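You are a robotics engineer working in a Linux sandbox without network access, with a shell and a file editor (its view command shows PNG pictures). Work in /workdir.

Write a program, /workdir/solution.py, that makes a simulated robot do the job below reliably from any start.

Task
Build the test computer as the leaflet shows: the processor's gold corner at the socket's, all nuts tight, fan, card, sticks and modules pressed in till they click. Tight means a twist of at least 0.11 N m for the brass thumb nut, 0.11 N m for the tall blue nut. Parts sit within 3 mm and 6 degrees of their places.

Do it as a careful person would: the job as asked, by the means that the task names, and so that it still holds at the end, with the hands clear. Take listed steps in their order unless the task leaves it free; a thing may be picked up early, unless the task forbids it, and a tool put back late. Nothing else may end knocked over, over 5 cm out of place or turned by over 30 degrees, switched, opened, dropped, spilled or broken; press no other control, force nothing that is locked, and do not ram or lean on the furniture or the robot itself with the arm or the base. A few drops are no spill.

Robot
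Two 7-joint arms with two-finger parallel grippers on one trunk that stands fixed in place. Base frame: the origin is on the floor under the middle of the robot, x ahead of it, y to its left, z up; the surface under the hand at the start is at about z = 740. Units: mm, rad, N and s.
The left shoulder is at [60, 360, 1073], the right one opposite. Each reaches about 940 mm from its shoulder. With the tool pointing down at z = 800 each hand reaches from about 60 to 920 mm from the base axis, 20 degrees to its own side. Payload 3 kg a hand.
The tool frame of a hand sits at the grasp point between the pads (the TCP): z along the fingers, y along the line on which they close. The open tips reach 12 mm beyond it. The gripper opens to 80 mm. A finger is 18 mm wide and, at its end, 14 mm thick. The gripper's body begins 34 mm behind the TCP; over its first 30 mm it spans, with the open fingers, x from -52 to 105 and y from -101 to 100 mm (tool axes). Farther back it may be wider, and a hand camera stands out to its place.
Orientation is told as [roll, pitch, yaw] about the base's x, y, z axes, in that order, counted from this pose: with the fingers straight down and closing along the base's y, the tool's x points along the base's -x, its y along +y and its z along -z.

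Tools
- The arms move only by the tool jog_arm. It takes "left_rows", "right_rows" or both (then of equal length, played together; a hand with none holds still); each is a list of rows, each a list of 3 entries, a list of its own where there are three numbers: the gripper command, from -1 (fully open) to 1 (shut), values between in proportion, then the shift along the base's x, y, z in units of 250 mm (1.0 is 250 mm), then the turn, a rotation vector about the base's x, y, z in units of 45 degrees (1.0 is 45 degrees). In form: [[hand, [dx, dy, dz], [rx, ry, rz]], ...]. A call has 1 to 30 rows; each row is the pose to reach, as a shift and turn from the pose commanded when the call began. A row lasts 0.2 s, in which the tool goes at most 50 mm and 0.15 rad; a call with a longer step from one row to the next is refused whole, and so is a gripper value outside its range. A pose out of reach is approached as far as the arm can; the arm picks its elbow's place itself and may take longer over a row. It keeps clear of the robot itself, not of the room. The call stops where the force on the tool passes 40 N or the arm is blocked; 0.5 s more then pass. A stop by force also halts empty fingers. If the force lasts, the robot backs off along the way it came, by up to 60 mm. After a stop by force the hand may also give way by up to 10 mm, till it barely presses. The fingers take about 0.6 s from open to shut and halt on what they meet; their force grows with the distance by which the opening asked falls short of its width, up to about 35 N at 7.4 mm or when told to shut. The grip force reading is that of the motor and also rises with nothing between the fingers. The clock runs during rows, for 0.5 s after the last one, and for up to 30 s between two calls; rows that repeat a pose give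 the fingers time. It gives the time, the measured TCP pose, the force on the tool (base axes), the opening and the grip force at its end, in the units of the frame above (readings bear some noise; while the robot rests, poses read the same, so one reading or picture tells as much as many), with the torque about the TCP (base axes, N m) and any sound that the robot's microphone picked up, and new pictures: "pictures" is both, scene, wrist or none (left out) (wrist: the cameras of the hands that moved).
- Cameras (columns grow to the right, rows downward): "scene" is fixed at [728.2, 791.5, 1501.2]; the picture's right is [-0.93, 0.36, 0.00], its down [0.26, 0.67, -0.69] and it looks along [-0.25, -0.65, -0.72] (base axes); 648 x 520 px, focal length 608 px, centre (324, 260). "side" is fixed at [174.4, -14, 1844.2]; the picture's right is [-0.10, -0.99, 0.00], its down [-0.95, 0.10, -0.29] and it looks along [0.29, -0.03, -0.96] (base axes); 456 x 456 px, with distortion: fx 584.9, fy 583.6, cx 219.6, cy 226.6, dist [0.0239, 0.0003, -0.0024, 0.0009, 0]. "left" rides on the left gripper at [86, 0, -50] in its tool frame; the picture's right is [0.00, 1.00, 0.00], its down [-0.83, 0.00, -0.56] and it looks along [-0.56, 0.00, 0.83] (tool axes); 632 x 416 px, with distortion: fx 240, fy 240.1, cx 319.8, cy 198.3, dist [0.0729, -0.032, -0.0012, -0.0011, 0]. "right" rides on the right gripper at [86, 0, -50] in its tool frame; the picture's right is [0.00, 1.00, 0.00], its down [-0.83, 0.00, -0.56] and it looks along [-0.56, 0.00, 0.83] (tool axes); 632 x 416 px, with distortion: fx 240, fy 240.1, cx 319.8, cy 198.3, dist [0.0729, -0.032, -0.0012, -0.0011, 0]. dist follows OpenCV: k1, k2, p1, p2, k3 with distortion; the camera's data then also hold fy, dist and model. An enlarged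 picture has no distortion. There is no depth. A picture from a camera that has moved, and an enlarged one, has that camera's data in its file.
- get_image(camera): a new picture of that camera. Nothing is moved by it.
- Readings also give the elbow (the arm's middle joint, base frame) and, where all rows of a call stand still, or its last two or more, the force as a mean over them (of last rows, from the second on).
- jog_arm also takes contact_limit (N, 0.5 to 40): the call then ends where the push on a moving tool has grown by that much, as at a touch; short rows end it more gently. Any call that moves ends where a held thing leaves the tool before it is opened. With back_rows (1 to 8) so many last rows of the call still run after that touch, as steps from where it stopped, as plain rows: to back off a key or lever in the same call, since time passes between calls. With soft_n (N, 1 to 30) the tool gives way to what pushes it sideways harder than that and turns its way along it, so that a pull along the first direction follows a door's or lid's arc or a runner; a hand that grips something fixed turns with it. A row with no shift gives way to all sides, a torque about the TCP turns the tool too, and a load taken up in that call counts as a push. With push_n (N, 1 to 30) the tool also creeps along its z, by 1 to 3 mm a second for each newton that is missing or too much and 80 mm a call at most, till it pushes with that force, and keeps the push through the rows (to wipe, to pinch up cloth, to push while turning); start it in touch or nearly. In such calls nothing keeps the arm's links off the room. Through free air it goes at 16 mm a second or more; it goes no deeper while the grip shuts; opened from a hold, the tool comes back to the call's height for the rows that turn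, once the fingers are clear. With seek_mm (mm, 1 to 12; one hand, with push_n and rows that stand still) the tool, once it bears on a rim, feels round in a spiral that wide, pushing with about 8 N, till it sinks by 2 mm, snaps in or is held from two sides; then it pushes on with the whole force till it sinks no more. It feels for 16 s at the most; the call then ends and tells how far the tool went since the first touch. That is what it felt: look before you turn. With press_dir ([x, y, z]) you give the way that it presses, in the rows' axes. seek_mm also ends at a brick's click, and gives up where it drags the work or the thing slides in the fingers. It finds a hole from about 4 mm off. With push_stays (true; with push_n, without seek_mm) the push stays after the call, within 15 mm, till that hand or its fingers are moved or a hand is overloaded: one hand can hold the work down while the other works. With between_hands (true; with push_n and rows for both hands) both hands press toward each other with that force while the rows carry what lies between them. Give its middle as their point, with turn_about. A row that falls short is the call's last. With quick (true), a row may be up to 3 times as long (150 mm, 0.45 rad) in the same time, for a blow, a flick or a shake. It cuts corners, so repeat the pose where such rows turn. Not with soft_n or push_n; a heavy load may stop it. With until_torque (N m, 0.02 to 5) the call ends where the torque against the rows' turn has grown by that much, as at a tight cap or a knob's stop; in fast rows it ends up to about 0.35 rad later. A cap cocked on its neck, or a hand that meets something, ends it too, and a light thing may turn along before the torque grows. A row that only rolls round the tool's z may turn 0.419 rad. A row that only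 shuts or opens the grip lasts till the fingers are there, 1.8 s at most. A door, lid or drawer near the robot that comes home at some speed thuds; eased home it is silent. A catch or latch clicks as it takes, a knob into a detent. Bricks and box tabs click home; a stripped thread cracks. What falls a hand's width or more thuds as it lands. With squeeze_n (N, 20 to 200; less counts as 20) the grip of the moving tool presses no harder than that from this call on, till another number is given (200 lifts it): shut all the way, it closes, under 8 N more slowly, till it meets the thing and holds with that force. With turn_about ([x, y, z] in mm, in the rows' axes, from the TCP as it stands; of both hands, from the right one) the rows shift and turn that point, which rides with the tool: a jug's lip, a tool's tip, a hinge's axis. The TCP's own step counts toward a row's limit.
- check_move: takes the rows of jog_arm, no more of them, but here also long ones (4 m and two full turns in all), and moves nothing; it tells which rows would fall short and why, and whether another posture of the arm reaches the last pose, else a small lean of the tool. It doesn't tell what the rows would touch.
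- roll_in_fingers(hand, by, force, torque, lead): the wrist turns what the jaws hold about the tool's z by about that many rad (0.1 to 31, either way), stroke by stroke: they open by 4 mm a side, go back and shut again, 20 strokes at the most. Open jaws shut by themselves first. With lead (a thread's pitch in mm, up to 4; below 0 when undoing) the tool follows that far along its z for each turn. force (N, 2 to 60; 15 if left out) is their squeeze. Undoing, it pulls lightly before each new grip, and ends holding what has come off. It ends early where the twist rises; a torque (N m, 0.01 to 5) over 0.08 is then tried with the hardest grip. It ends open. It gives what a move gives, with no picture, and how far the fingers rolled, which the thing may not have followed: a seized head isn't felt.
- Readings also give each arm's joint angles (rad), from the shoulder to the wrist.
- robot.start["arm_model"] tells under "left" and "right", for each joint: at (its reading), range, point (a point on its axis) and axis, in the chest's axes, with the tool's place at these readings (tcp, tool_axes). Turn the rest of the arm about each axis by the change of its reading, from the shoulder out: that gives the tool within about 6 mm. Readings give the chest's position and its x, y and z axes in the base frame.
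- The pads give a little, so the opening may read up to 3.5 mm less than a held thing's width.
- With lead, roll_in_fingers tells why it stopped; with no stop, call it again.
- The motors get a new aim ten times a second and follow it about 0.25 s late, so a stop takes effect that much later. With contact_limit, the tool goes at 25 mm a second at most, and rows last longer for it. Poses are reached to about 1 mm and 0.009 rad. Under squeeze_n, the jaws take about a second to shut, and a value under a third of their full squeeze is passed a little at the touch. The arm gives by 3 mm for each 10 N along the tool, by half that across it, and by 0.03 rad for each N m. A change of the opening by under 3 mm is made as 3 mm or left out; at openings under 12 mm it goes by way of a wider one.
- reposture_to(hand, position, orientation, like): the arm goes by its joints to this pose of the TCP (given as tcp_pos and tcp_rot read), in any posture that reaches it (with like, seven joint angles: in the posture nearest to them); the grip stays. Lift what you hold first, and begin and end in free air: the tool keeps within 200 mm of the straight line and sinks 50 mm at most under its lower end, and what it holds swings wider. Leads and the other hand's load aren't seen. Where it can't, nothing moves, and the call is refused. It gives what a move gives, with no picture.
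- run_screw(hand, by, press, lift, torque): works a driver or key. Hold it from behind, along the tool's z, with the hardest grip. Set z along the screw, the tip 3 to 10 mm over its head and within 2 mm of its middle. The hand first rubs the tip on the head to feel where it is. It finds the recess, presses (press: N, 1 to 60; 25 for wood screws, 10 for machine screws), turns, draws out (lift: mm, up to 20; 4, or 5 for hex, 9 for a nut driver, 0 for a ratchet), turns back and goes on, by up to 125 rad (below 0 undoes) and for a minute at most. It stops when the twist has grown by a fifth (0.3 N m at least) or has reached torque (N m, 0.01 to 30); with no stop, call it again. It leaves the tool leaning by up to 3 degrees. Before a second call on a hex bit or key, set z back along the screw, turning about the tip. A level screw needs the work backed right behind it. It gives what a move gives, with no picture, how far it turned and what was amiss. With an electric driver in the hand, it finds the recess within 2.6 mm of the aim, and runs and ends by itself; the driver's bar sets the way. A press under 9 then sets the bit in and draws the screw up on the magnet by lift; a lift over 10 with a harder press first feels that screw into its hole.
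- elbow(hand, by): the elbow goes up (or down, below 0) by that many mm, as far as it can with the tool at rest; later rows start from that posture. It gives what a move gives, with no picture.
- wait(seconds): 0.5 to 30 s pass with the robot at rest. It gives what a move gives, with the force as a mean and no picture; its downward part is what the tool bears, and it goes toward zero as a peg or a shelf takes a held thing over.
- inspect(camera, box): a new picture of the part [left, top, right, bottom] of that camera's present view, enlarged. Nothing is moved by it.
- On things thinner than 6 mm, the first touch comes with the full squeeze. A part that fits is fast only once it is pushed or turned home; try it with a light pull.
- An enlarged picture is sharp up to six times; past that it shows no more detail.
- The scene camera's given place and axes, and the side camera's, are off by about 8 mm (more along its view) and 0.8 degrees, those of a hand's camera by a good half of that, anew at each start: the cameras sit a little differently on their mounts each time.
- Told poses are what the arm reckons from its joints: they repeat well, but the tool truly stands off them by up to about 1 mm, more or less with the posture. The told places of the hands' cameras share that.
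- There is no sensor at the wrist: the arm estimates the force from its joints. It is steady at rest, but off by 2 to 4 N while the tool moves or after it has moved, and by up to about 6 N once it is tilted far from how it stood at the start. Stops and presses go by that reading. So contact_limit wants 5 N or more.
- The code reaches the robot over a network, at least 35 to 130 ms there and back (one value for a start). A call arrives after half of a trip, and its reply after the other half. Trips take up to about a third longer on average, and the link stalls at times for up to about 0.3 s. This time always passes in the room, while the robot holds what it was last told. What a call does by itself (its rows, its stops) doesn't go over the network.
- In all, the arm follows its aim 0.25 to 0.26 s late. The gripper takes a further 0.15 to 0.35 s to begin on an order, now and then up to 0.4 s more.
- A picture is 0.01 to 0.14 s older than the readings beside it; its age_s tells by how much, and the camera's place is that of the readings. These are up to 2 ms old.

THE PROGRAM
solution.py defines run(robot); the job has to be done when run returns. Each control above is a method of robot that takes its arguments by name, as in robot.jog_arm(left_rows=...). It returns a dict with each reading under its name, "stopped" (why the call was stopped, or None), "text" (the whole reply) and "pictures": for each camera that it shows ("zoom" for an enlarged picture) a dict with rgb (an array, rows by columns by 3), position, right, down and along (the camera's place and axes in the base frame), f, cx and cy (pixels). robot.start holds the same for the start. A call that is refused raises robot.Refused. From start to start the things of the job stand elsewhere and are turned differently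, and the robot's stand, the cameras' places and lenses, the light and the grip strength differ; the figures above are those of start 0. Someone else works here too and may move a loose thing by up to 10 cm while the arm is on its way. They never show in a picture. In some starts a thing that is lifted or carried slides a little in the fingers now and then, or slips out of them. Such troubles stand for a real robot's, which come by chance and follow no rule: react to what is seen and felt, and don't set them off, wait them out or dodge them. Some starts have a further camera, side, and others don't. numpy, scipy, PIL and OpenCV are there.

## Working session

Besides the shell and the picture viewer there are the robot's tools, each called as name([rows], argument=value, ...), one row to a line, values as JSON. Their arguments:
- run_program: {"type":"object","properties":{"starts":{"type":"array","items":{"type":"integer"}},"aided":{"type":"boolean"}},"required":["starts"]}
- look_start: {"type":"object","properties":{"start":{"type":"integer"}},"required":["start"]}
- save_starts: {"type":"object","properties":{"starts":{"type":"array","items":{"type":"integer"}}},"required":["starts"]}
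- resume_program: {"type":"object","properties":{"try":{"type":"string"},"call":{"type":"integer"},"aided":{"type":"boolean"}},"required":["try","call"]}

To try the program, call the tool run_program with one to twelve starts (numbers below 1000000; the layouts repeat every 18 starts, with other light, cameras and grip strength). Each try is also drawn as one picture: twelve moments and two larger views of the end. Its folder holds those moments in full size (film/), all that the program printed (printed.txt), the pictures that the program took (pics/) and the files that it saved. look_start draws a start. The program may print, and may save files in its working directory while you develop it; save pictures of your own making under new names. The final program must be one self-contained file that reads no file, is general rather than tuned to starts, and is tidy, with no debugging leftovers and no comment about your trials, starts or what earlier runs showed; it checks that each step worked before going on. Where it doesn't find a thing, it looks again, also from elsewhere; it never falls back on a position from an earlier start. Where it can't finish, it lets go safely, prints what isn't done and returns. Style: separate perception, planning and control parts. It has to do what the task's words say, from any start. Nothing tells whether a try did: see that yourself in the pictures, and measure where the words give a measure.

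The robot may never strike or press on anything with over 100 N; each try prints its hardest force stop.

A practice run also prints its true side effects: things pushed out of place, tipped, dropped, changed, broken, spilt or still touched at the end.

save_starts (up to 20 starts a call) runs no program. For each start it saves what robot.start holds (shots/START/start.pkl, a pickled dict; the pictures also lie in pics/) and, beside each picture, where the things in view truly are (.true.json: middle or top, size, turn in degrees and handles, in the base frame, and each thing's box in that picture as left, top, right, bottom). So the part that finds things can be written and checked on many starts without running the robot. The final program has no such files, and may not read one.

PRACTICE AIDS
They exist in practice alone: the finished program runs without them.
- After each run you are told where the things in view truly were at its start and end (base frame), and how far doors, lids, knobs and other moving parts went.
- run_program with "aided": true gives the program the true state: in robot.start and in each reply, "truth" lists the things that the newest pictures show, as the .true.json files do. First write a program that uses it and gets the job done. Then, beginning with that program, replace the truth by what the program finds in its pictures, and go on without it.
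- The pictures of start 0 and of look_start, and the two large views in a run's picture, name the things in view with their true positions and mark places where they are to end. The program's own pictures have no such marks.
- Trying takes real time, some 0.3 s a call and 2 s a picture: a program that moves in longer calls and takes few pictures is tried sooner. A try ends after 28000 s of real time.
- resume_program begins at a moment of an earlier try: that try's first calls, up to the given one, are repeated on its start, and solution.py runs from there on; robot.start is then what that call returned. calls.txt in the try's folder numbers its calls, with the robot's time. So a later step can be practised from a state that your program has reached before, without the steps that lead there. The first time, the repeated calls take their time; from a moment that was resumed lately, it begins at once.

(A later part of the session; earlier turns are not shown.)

View /workdir/v/scenes0.png

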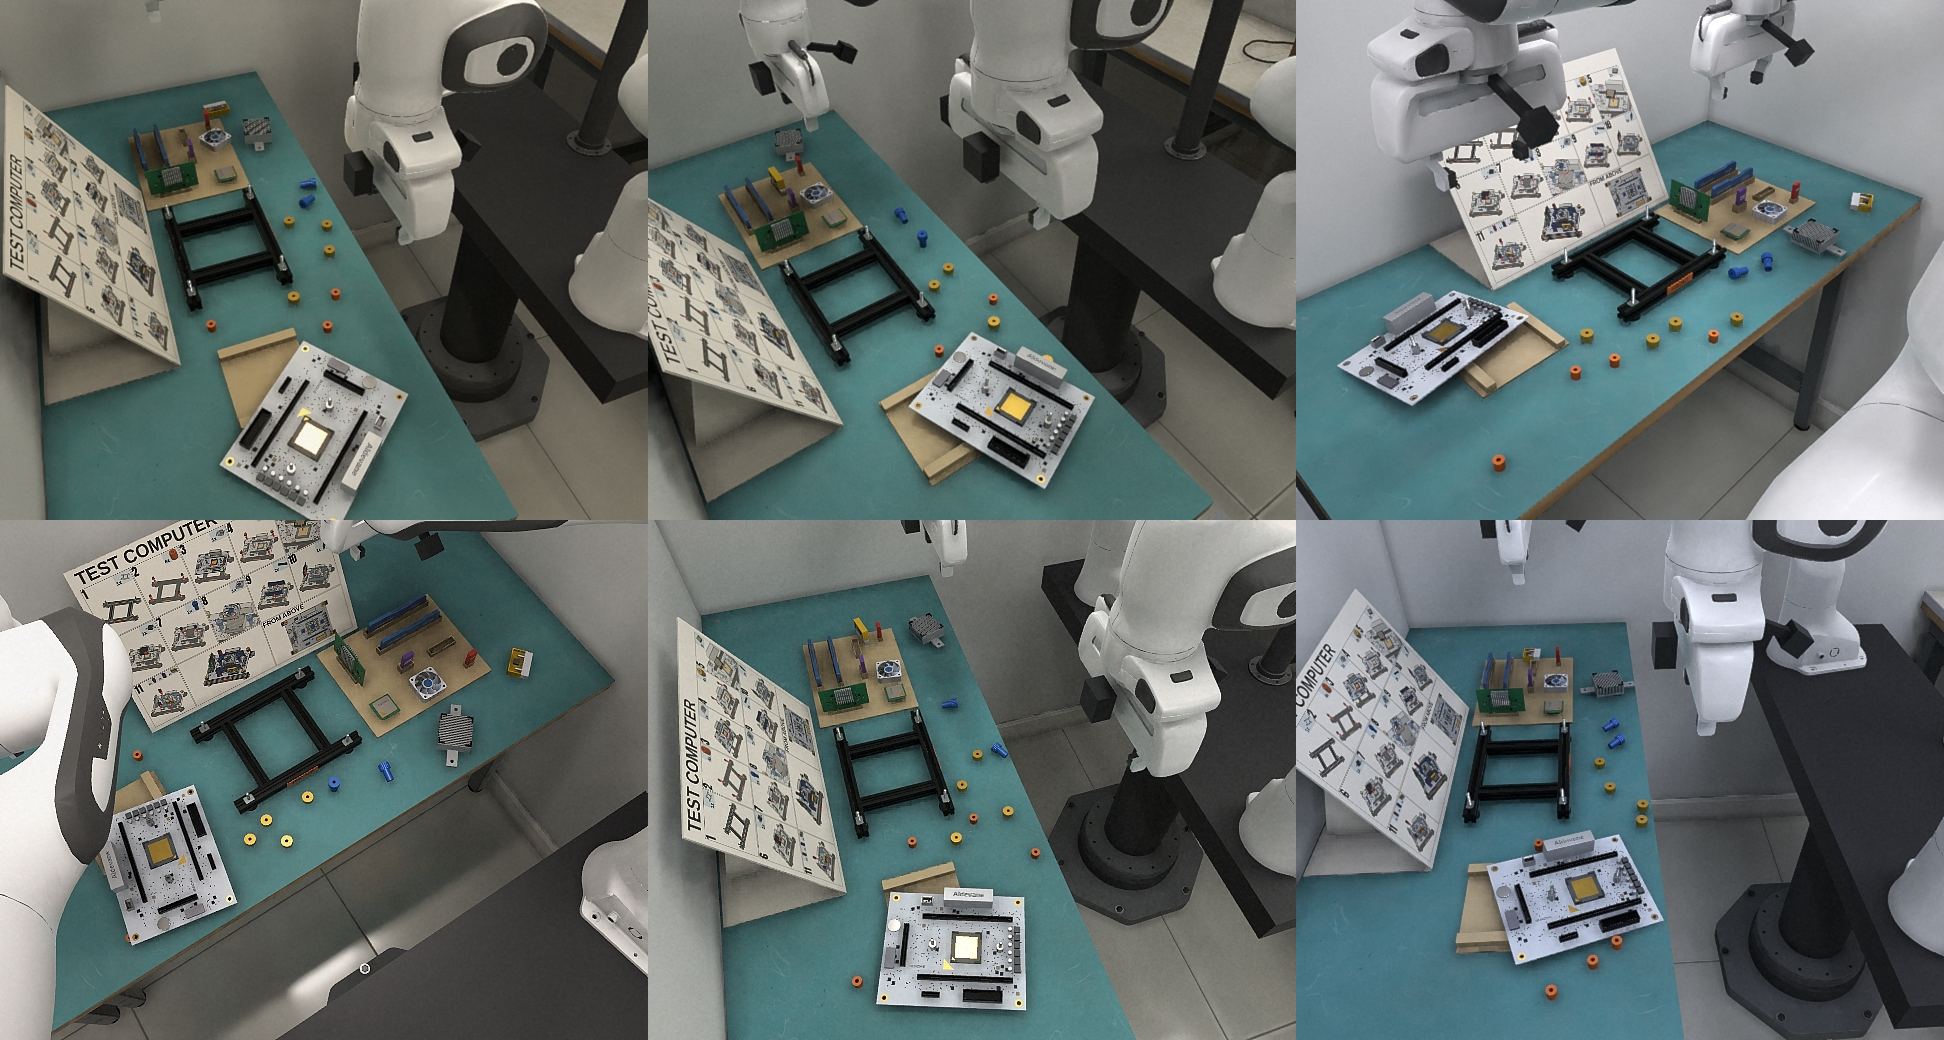

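View /workdir/v/scenes1.png

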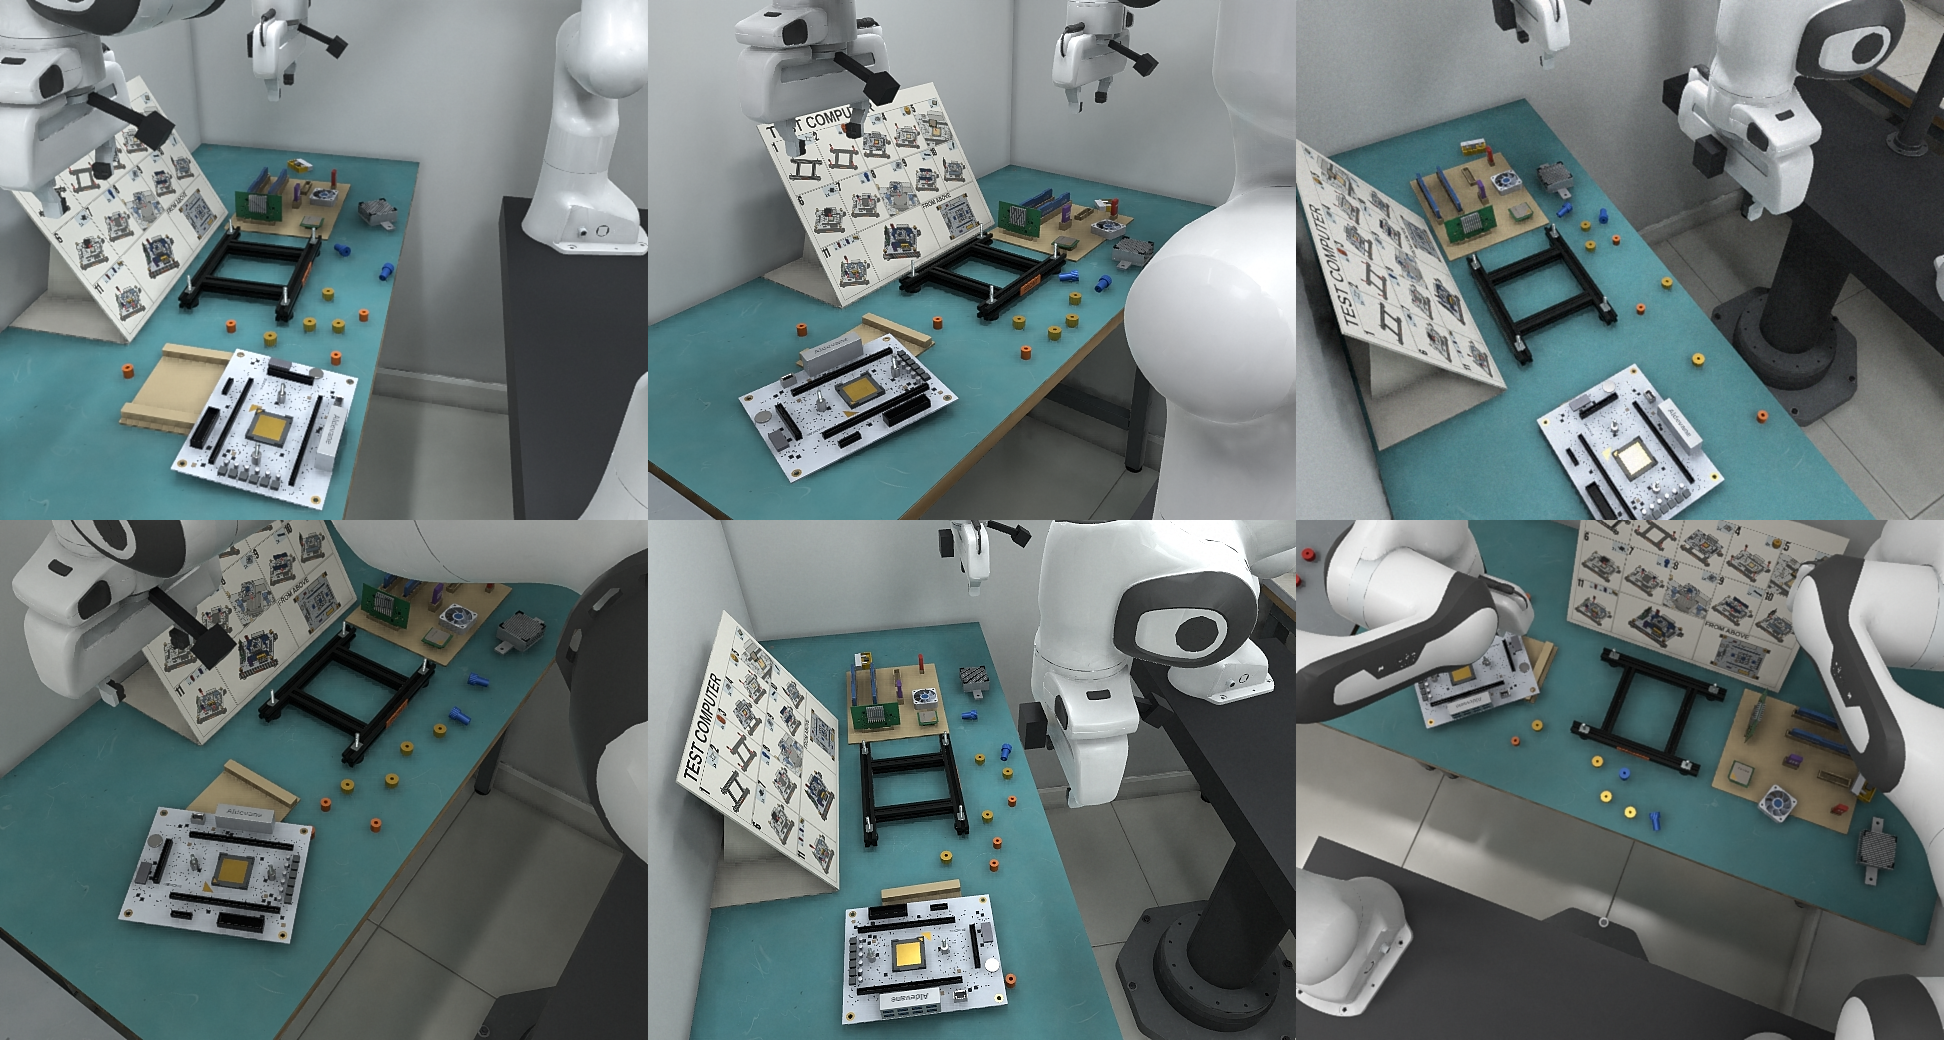

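View /workdir/v/scenes2.png

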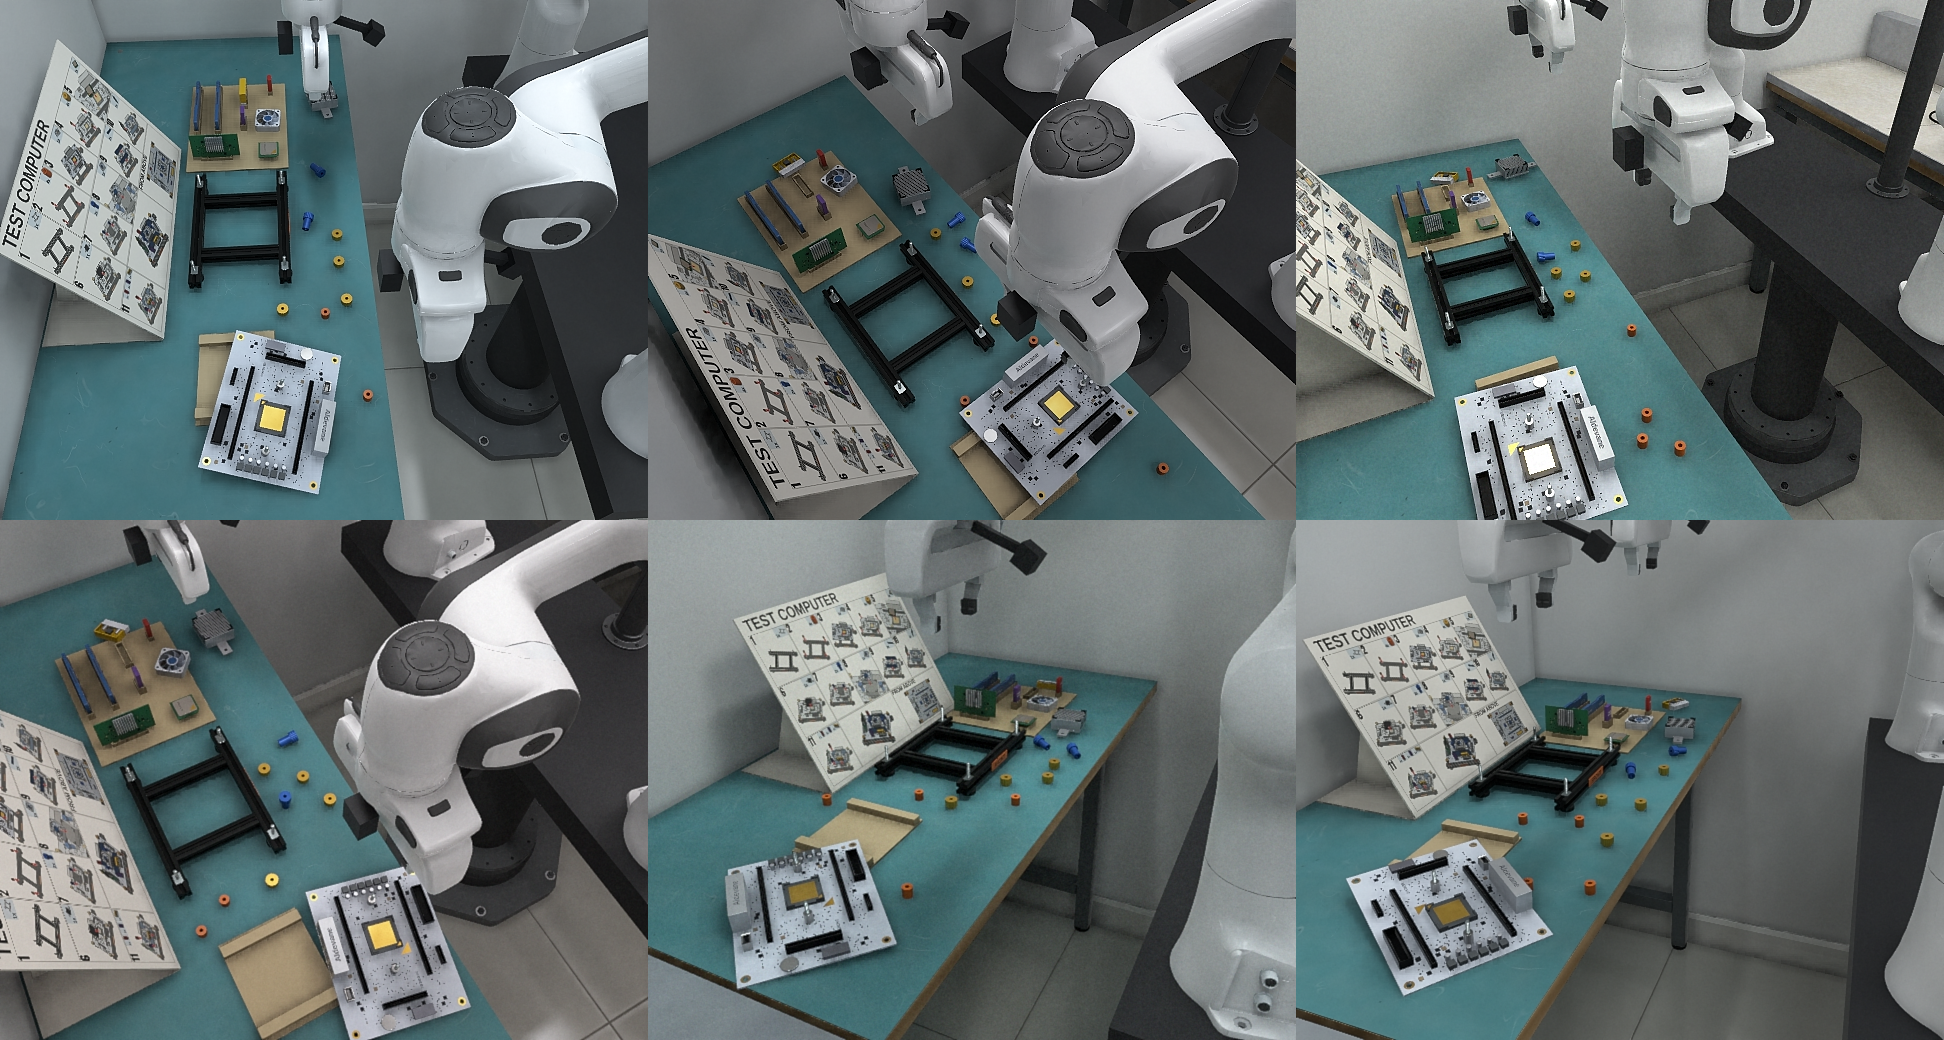

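```bash
cd /workdir; cat > solution.py <<'EOF'
import numpy as np
from PIL import Image
def run(robot):
    r = robot.jog_arm(right_rows=[[-1,[0,0.1*(i+1),0.0],[0,-0.1*(i+1),0]] for i in range(6)], pictures="wrist")
    print(r['text'])
    print(r.keys())
    for k,(cam,box) in enumerate([("side",[40,0,280,130]),("right",[200,50,500,300])]):
        z = robot.inspect(camera=cam, box=box)
        print(z['text'])
        print({a:(b if a!='rgb' else b.shape) for a,b in z['pictures']['zoom'].items()})
    print(robot.start.get('truth'))
EOF
```

```text
(no output)
```

run_program(starts=[0], aided=true)

```text
start 0: the program ran to its end; ended at 2 s after 3 calls; force stops 0; side effects: none; picture: runs/002_start0/film.png
truly, at the start (base frame, mm): small mainboard middle [594.0, 414.0, 769.0], turned 40.0 degrees; orange board spacer middle [519.0, 255.0, 747.0], turned 14.0 degrees; orange board spacer middle [687.0, 189.0, 747.0], turned -91.0 degrees; orange board spacer middle [483.0, 198.0, 747.0], turned 45.0 degrees; small processor middle [573.0, -160.0, 757.0], turned -90.0 degrees; heat sink middle [474.0, -277.0, 755.0], turned -102.0 degrees; brass thumb nut middle [549.0, 182.0, 747.0], turned 173.0 degrees; brass thumb nut middle [439.0, 43.0, 747.0], turned -76.0 degrees; brass thumb nut middle [458.0, 104.0, 747.0], turned 125.0 degrees; brass thumb nut middle [499.0, 10.0, 747.0], turned 23.0 degrees; tall blue nut middle [430.0, -81.0, 749.0], turned -16.0 degrees; tall blue nut middle [448.0, -34.0, 749.0], turned -148.0 degrees; white sink fan middle [564.0, -283.0, 752.0], turned 117.0 degrees; blue memory stick middle [717.0, -285.0, 762.0], turned -90.0 degrees; blue memory stick middle [675.0, -285.0, 762.0], turned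 -90.0 degrees; green network card middle [675.0, -152.0, 776.0], turned -90.0 degrees
truly, at the end (base frame, mm): small mainboard middle [594.0, 414.0, 769.0], turned 40.0 degrees; orange board spacer middle [519.0, 255.0, 747.0], turned 14.0 degrees; orange board spacer middle [687.0, 189.0, 747.0], turned -91.0 degrees; orange board spacer middle [483.0, 198.0, 747.0], turned 45.0 degrees; small processor middle [573.0, -160.0, 757.0], turned -90.0 degrees; heat sink middle [474.0, -277.0, 755.0], turned -102.0 degrees; brass thumb nut middle [549.0, 182.0, 747.0], turned 173.0 degrees; brass thumb nut middle [439.0, 43.0, 747.0], turned -76.0 degrees; brass thumb nut middle [458.0, 104.0, 747.0], turned 125.0 degrees; brass thumb nut middle [499.0, 10.0, 747.0], turned 23.0 degrees; tall blue nut middle [430.0, -81.0, 749.0], turned -16.0 degrees; tall blue nut middle [448.0, -34.0, 749.0], turned -148.0 degrees; white sink fan middle [564.0, -283.0, 752.0], turned 117.0 degrees; blue memory stick middle [717.0, -285.0, 762.0], turned -90.0 degrees; blue memory stick middle [675.0, -285.0, 762.0], turned -90.0 degrees; green network card middle [675.0, -152.0, 776.0], turned -90.0 degrees
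'down': array([ 0.4854, -0.0047,  0.8744]), 'along': array([ 0.8743, -0.0039, -0.4854]), 'f': 406.3, 'cx': 267.1, 'cy': 244.6, 'age_s': 0.045, 'rgb': (415, 632, 3)}
[{'name': 'small mainboard', 'centre': [594.0, 414.0, 769.0], 'size': [212.0, 170.0, 31.0], 'yaw': 40.0, 'tilt': 6, 'foot_top_z': [740.0, 797.0]}, {'name': 'orange board spacer', 'centre': [519.0, 255.0, 747.0], 'size': [14.0, 14.0, 14.0], 'yaw': 14.0, 'tilt': 0, 'foot_top_z': [740.0, 754.0]}, {'name': 'orange board spacer', 'centre': [687.0, 189.0, 747.0], 'size': [14.0, 14.0, 14.0], 'yaw': -91.0, 'tilt': 0, 'foot_top_z': [740.0, 754.0]}, {'name': 'orange board spacer', 'centre': [483.0, 198.0, 747.0], 'size': [14.0, 14.0, 14.0], 'yaw': 45.0, 'tilt': 0, 'foot_top_z': [740.0, 754.0]}, {'name': 'small processor', 'centre': [573.0, -160.0, 757.0], 'size': [40.0, 40.0, 5.0], 'yaw': -90.0, 'tilt': 0, 'foot_top_z': [754.0, 759.0]}, {'name': 'heat sink', 'centre': [474.0, -277.0, 755.0], 'size': [118.0, 56.0, 30.0], 'yaw': -102.0, 'tilt': 0, 'foot_top_z': [740.0, 769.0]}, {'name': 'brass thumb nut', 'centre': [549.0, 182.0, 747.0], 'size': [19.0, 19.0, 15.0], 'yaw': 173.0, 'tilt': 0, 'foot_top_z': [740.0, 755.0]}, {'name': 'brass thumb nut', 'centre': [439.0, 43.0, 747.0], 'size': [19.0, 19.0, 15.0], 'yaw': -76.0, 'tilt': 0, 'foot_top_z': [740.0, 755.0]}, {'name': 'brass thumb nut', 'centre': [458.0, 104.0, 747.0], 'size': [19.0, 19.0, 15.0], 'yaw': 125.0, 'tilt': 0, 'foot_top_z': [740.0, 755.0]}, {'name': 'brass thumb nut', 'centre': [499.0, 10.0, 747.0], 'size': [19.0, 19.0, 15.0], 'yaw': 23.0, 'tilt': 0, 'foot_top_z': [740.0, 755.0]}, {'name': 'tall blue nut', 'centre': [430.0, -81.0, 749.0], 'size': [19.0, 19.0, 31.0], 'yaw': -16.0, 'tilt': 81, 'foot_top_z': [737.0, 760.0]}, {'name': 'tall blue nut', 'centre':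 [448.0, -34.0, 749.0], 'size': [19.0, 19.0, 31.0], 'yaw': -148.0, 'tilt': 81, 'foot_top_z': [737.0, 760.0]}, {'name': 'white sink fan', 'centre': [564.0, -283.0, 752.0], 'size': [50.0, 50.0, 15.0], 'yaw': 117.0, 'tilt': 0, 'foot_top_z': [745.0, 760.0]}, {'name': 'blue memory stick', 'centre': [717.0, -285.0, 762.0], 'size': [133.0, 7.0, 34.0], 'yaw': -90.0, 'tilt': 0, 'foot_top_z': [745.0, 779.0]}, {'name': 'blue memory stick', 'centre': [675.0, -285.0, 762.0], 'size': [133.0, 7.0, 34.0], 'yaw': -90.0, 'tilt': 0, 'foot_top_z': [745.0, 779.0]}, {'name': 'green network card', 'centre': [675.0, -152.0, 776.0], 'size': [14.0, 92.0, 62.0], 'yaw': -90.0, 'tilt': 3, 'foot_top_z': [745.0, 807.0]}]
```

```bash
cd /workdir; ls -R runs/002_start0; cat runs/002_start0/calls.txt; head -c 3000 runs/002_start0/printed.txt
```

```text
runs/002_start0:
calls.txt
film
film.png
pics
printed.txt
solution.py

runs/002_start0/film:
00_0s.png
01_0s.png
02_0s.png
03_0s.png
04_0s.png
05_0s.png
06_2s.png
07_2s.png
08_2s.png
09_2s.png
10_2s.png
11_2s.png

runs/002_start0/pics:
000_left.json
000_left.png
000_right.json
000_right.png
000_scene.json
000_scene.png
000_side.json
000_side.png
001_right.json
001_right.png
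002_zoom.json
002_zoom.png
003_zoom.json
003_zoom.png
1 1.8 s jog_arm
2 1.8 s inspect
3 1.9 s inspect
time_s: 1.8
left_tcp_pos: [459.1, 302.0, 1014.7]
left_tcp_rot: [0.0, 0.0, 0.0]
left_ft_force: [0.0, 0.6, -0.4]
left_wrist_torque: [-0.08, 0.08, 0.03]
left_grip_width: 80.0
left_grip_force: 0.0
left_joint angles: [0.068, -0.367, 0.075, 2.613, 0.035, 0.895, 0.119]
left_elbow: [23.1, 356.1, 1398.0]
right_tcp_pos: [645.2, -60.5, 1086.7]
right_tcp_rot: [0.0, -0.468, -0.007]
right_ft_force: [1.1, -1.8, 1.6]
right_wrist_torque: [0.1, -0.05, 0.22]
right_grip_width: 80.0
right_grip_force: 0.1
right_joint angles: [0.365, 0.145, 0.143, 1.979, -0.41, 0.644, 0.794]
right_elbow: [174.0, -303.9, 1373.9]
right joints allow a turn about the tool's z of: [1.222, -4.538]
chest position: [0.2, -0.1, 1072.9]
chest axes: [[1.0, 0.0, 0.0], [0.0, 1.0, 0.0002], [0.0, -0.0002, 1.0]]
dict_keys(['stopped', 'text', 'time_s', 'left_tcp_pos', 'left_tcp_rot', 'left_ft_force', 'left_wrist_torque', 'left_grip_width', 'left_grip_force', 'left_joint angles', 'left_elbow', 'right_tcp_pos', 'right_tcp_rot', 'right_ft_force', 'right_wrist_torque', 'right_grip_width', 'right_grip_force', 'right_joint angles', 'right_elbow', "right joints allow a turn about the tool's z of", 'chest position', 'chest axes', 'truth', 'pictures'])
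1.91 times; it has an f, cx and cy of its own
{'position': array([ 174.4,  -14. , 1844.2]), 'right': array([-0.1046, -0.9945,  0.    ]), 'down': array([-0.9527,  0.1002, -0.2871]), 'along': array([ 0.2855, -0.03  , -0.9579]), 'f': 1114.5, 'cx': 341.1, 'cy': 452.7, 'age_s': 0.092, 'rgb': (456, 456, 3)}
1.69 times; it has an f, cx and cy of its own
{'position': array([ 546.2,  -58.5, 1093.4]), 'right': array([0.0057, 1.    , 0.0023]), 'down': array([ 0.4854, -0.0047,  0.8744]), 'along': array([ 0.8743, -0.0039, -0.4854]), 'f': 406.3, 'cx': 267.1, 'cy': 244.6, 'age_s': 0.045, 'rgb': (415, 632, 3)}
[{'name': 'small mainboard', 'centre': [594.0, 414.0, 769.0], 'size': [212.0, 170.0, 31.0], 'yaw': 40.0, 'tilt': 6, 'foot_top_z': [740.0, 797.0]}, {'name': 'orange board spacer', 'centre': [519.0, 255.0, 747.0], 'size': [14.0, 14.0, 14.0], 'yaw': 14.0, 'tilt': 0, 'foot_top_z': [740.0, 754.0]}, {'name': 'orange board spacer', 'centre': [687.0, 189.0, 747.0], 'size': [14.0, 14.0, 14.0], 'yaw': -91.0, 'tilt': 0, 'foot_top_z': [740.0, 754.0]}, {'name': 'orange board spacer', 'centre': [483.0, 198.0, 747.0], 'size': [14.0, 14.0, 14.0], 'yaw': 45.0, 'tilt': 0, 'foot_top_z': [740.0, 754.0]}, {'name': 'small processor', 'centre': [573.0, -160.0, 757.0], 'size': [40.0, 40.0, 5.0], 'yaw': -90.0, 'tilt': 0, 'foot_top_z': [754.0, 759.0]}, {'name': 'heat sink', 'centre': [474.0, -277.0, 755.0], 'size': [118.0, 56.0, 30.0], 'yaw': -102.0, 'tilt': 0, 'foot_top_z': [740.0, 769.0]}, {'name': 'brass thumb nut', 'centre': [549.0, 182.0, 747.0], 'size': [19.0, 19.0, 15.0], 'yaw': 173.0, 'tilt': 0, 'foot_top_z': [740.0, 755.0]}, {'name': 'brass thumb nut', 'centre': [439.0, 43.0, 747.0], 'size': [19.0, 19.0, 15.0], 'yaw': -76.0, 'tilt': 0, 'foot_top_z': [740.0, 755.0]}, {'name': 'brass thumb n
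```

View /workdir/runs/002_start0/film.png

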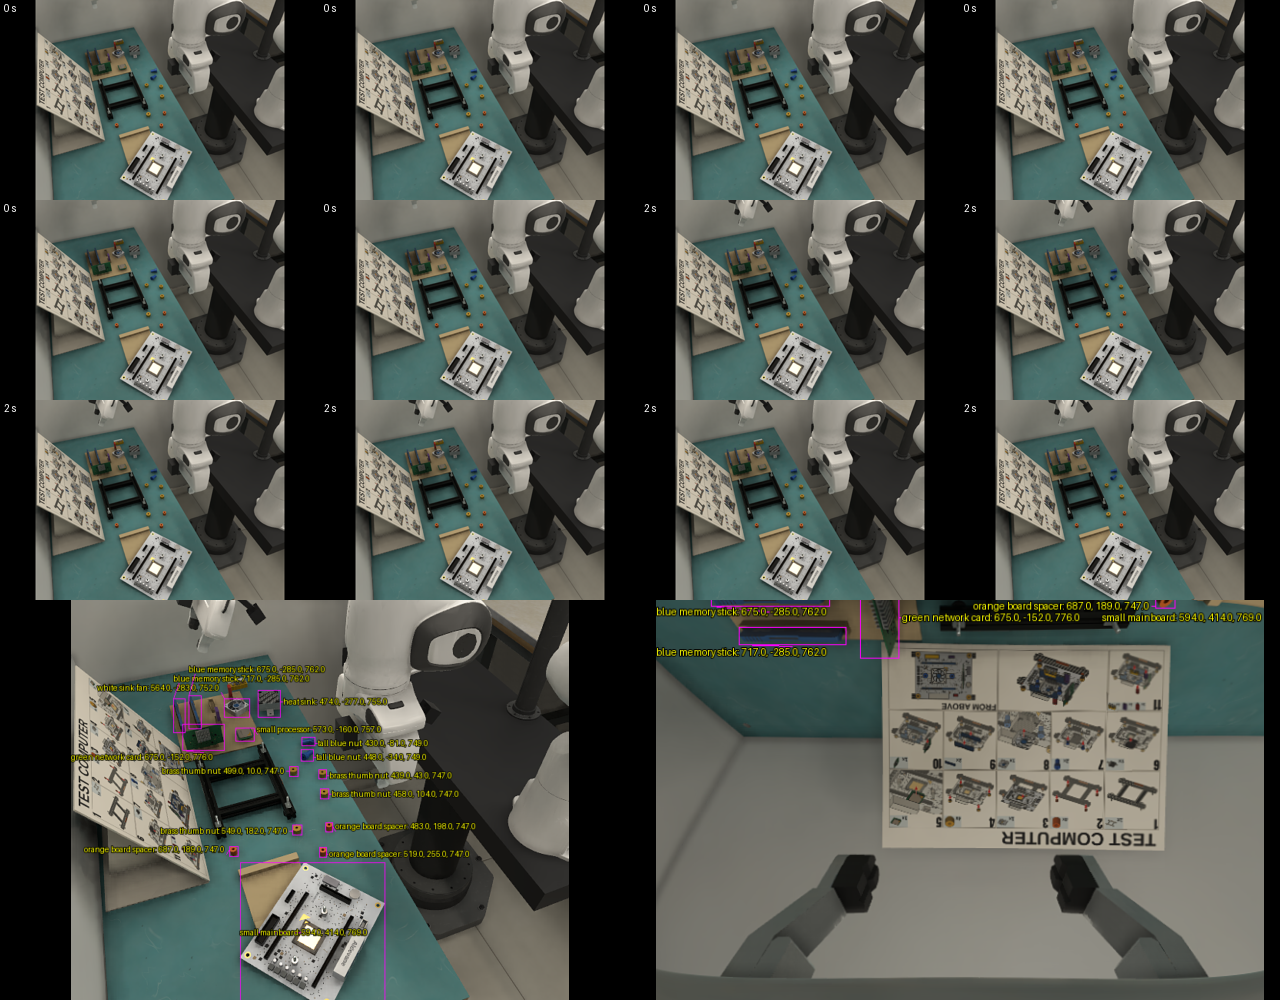

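```bash
cd /workdir; cat > solution.py <<'EOF'
import numpy as np
from PIL import Image
def run(robot):
    r = robot.jog_arm(right_rows=[[-1,[0,0.1*(i+1),0.0],[0,-0.1*(i+1),0]] for i in range(6)], pictures="none")
    r = robot.jog_arm(right_rows=[[-1,[0.06*(i+1),0.05*(i+1),-0.07*(i+1)],[0,-0.02*(i+1),0]] for i in range(6)], pictures="wrist")
    k=0
    for j in range(5):
        for i in range(5):
            x=90+i*95; y=0+j*62
            z = robot.inspect(camera="right", box=[x,y,x+105,y+69])
            p=z['pictures']['zoom']
            print(k,x,y,p['f'],p['cx'],p['cy'],p['rgb'].shape)
            k+=1
EOF
```

```text
(no output)
```

run_program(starts=[0])

```text
start 0: the program ran to its end; ended at 5 s after 27 calls; force stops 0; side effects: none; picture: runs/003_start0/film.png
truly, at the start (base frame, mm): small mainboard middle [594.0, 414.0, 769.0], turned 40.0 degrees; orange board spacer middle [519.0, 255.0, 747.0], turned 14.0 degrees; orange board spacer middle [687.0, 189.0, 747.0], turned -91.0 degrees; orange board spacer middle [483.0, 198.0, 747.0], turned 45.0 degrees; small processor middle [573.0, -160.0, 757.0], turned -90.0 degrees; heat sink middle [474.0, -277.0, 755.0], turned -102.0 degrees; brass thumb nut middle [549.0, 182.0, 747.0], turned 173.0 degrees; brass thumb nut middle [439.0, 43.0, 747.0], turned -76.0 degrees; brass thumb nut middle [458.0, 104.0, 747.0], turned 125.0 degrees; brass thumb nut middle [499.0, 10.0, 747.0], turned 23.0 degrees; tall blue nut middle [430.0, -81.0, 749.0], turned -16.0 degrees; tall blue nut middle [448.0, -34.0, 749.0], turned -148.0 degrees; white sink fan middle [564.0, -283.0, 752.0], turned 117.0 degrees; blue memory stick middle [717.0, -285.0, 762.0], turned -90.0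 degrees; blue memory stick middle [675.0, -285.0, 762.0], turned -90.0 degrees; green network card middle [675.0, -152.0, 776.0], turned -90.0 degrees
truly, at the end (base frame, mm): small mainboard middle [594.0, 414.0, 769.0], turned 40.0 degrees; orange board spacer middle [519.0, 255.0, 747.0], turned 14.0 degrees; orange board spacer middle [687.0, 189.0, 747.0], turned -91.0 degrees; orange board spacer middle [483.0, 198.0, 747.0], turned 45.0 degrees; small processor middle [573.0, -160.0, 757.0], turned -90.0 degrees; heat sink middle [474.0, -277.0, 755.0], turned -102.0 degrees; brass thumb nut middle [549.0, 182.0, 747.0], turned 173.0 degrees; brass thumb nut middle [439.0, 43.0, 747.0], turned -76.0 degrees; brass thumb nut middle [458.0, 104.0, 747.0], turned 125.0 degrees; brass thumb nut middle [499.0, 10.0, 747.0], turned 23.0 degrees; tall blue nut middle [430.0, -81.0, 749.0], turned -16.0 degrees; tall blue nut middle [448.0, -34.0, 749.0], turned -148.0 degrees; white sink fan middle [564.0, -283.0, 752.0], turned 117.0 degrees; blue memory stick middle [717.0, -285.0, 762.0], turned -90.0 degrees; blue memory stick middle [675.0, -285.0, 762.0], turned -90.0 degrees; green network card middle [675.0, -152.0, 776.0], turned -90.0 degrees
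0 90 0 1495.4 1374.3 1183.4 (415, 632, 3)
1 185 0 1491.5 809.4 1189.3 (415, 632, 3)
2 280 0 1475.9 239.1 1183.9 (415, 632, 3)
3 375 0 1494.4 -332.8 1190.2 (415, 632, 3)
4 470 0 1466.2 -882.9 1171.7 (415, 632, 3)
5 90 62 1476.0 1363.8 810.0 (415, 632, 3)
6 185 62 1471.7 808.0 816.6 (415, 632, 3)
7 280 62 1459.3 239.5 815.0 (415, 632, 3)
8 375 62 1469.6 -327.1 814.9 (415, 632, 3)
9 470 62 1482.4 -892.5 812.3 (415, 632, 3)
10 90 124 1473.9 1367.3 444.8 (415, 632, 3)
11 185 124 1452.9 804.9 445.6 (415, 632, 3)
12 280 124 1449.8 239.6 445.9 (415, 632, 3)
13 375 124 1457.0 -325.4 445.7 (415, 632, 3)
14 470 124 1476.0 -890.2 444.2 (415, 632, 3)
15 90 186 1471.7 1366.8 73.5 (415, 632, 3)
16 185 186 1448.8 803.9 74.0 (415, 632, 3)
17 280 186 1448.8 239.7 74.0 (415, 632, 3)
18 375 186 1452.9 -323.9 73.7 (415, 632, 3)
19 470 186 1478.1 -893.5 73.2 (415, 632, 3)
20 90 248 1473.9 1365.2 -294.7 (415, 632, 3)
21 185 248 1459.1 805.5 -295.9 (415, 632, 3)
22 280 248 1453.9 239.7 -296.5 (415, 632, 3)
23 375 248 1459.1 -324.9 -295.3 (415, 632, 3)
24 470 248 1482.4 -895.5 -297.6 (415, 632, 3)
```

```bash
cd /workdir; cat > mosaic.py <<'EOF'
import json,glob,cv2,numpy as np,sys
d=sys.argv[1]
F=1450;W=3200;H=2100;CX=1500;CY=1200
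out=np.zeros((H,W,3),np.uint8)
for f in sorted(glob.glob(d+'/pics/*zoom.json')):
    j=json.load(open(f)); im=cv2.imread(f.replace('.json','.png'))
    s=F/j['f']
    M=np.array([[s,0,CX-s*j['cx']],[0,s,CY-s*j['cy']]])
    w=cv2.warpAffine(im,M,(W,H),flags=cv2.INTER_CUBIC); m=cv2.warpAffine(np.ones(im.shape[:2],np.uint8),M,(W,H))
    m=cv2.erode(m,np.ones((5,5),np.uint8))
    out[m>0]=w[m>0]
out=out[::-1,::-1]
cv2.imwrite(sys.argv[2],out)
EOF
python3 mosaic.py runs/003_start0 v/leaf0.png
```

```text
(no output)
```

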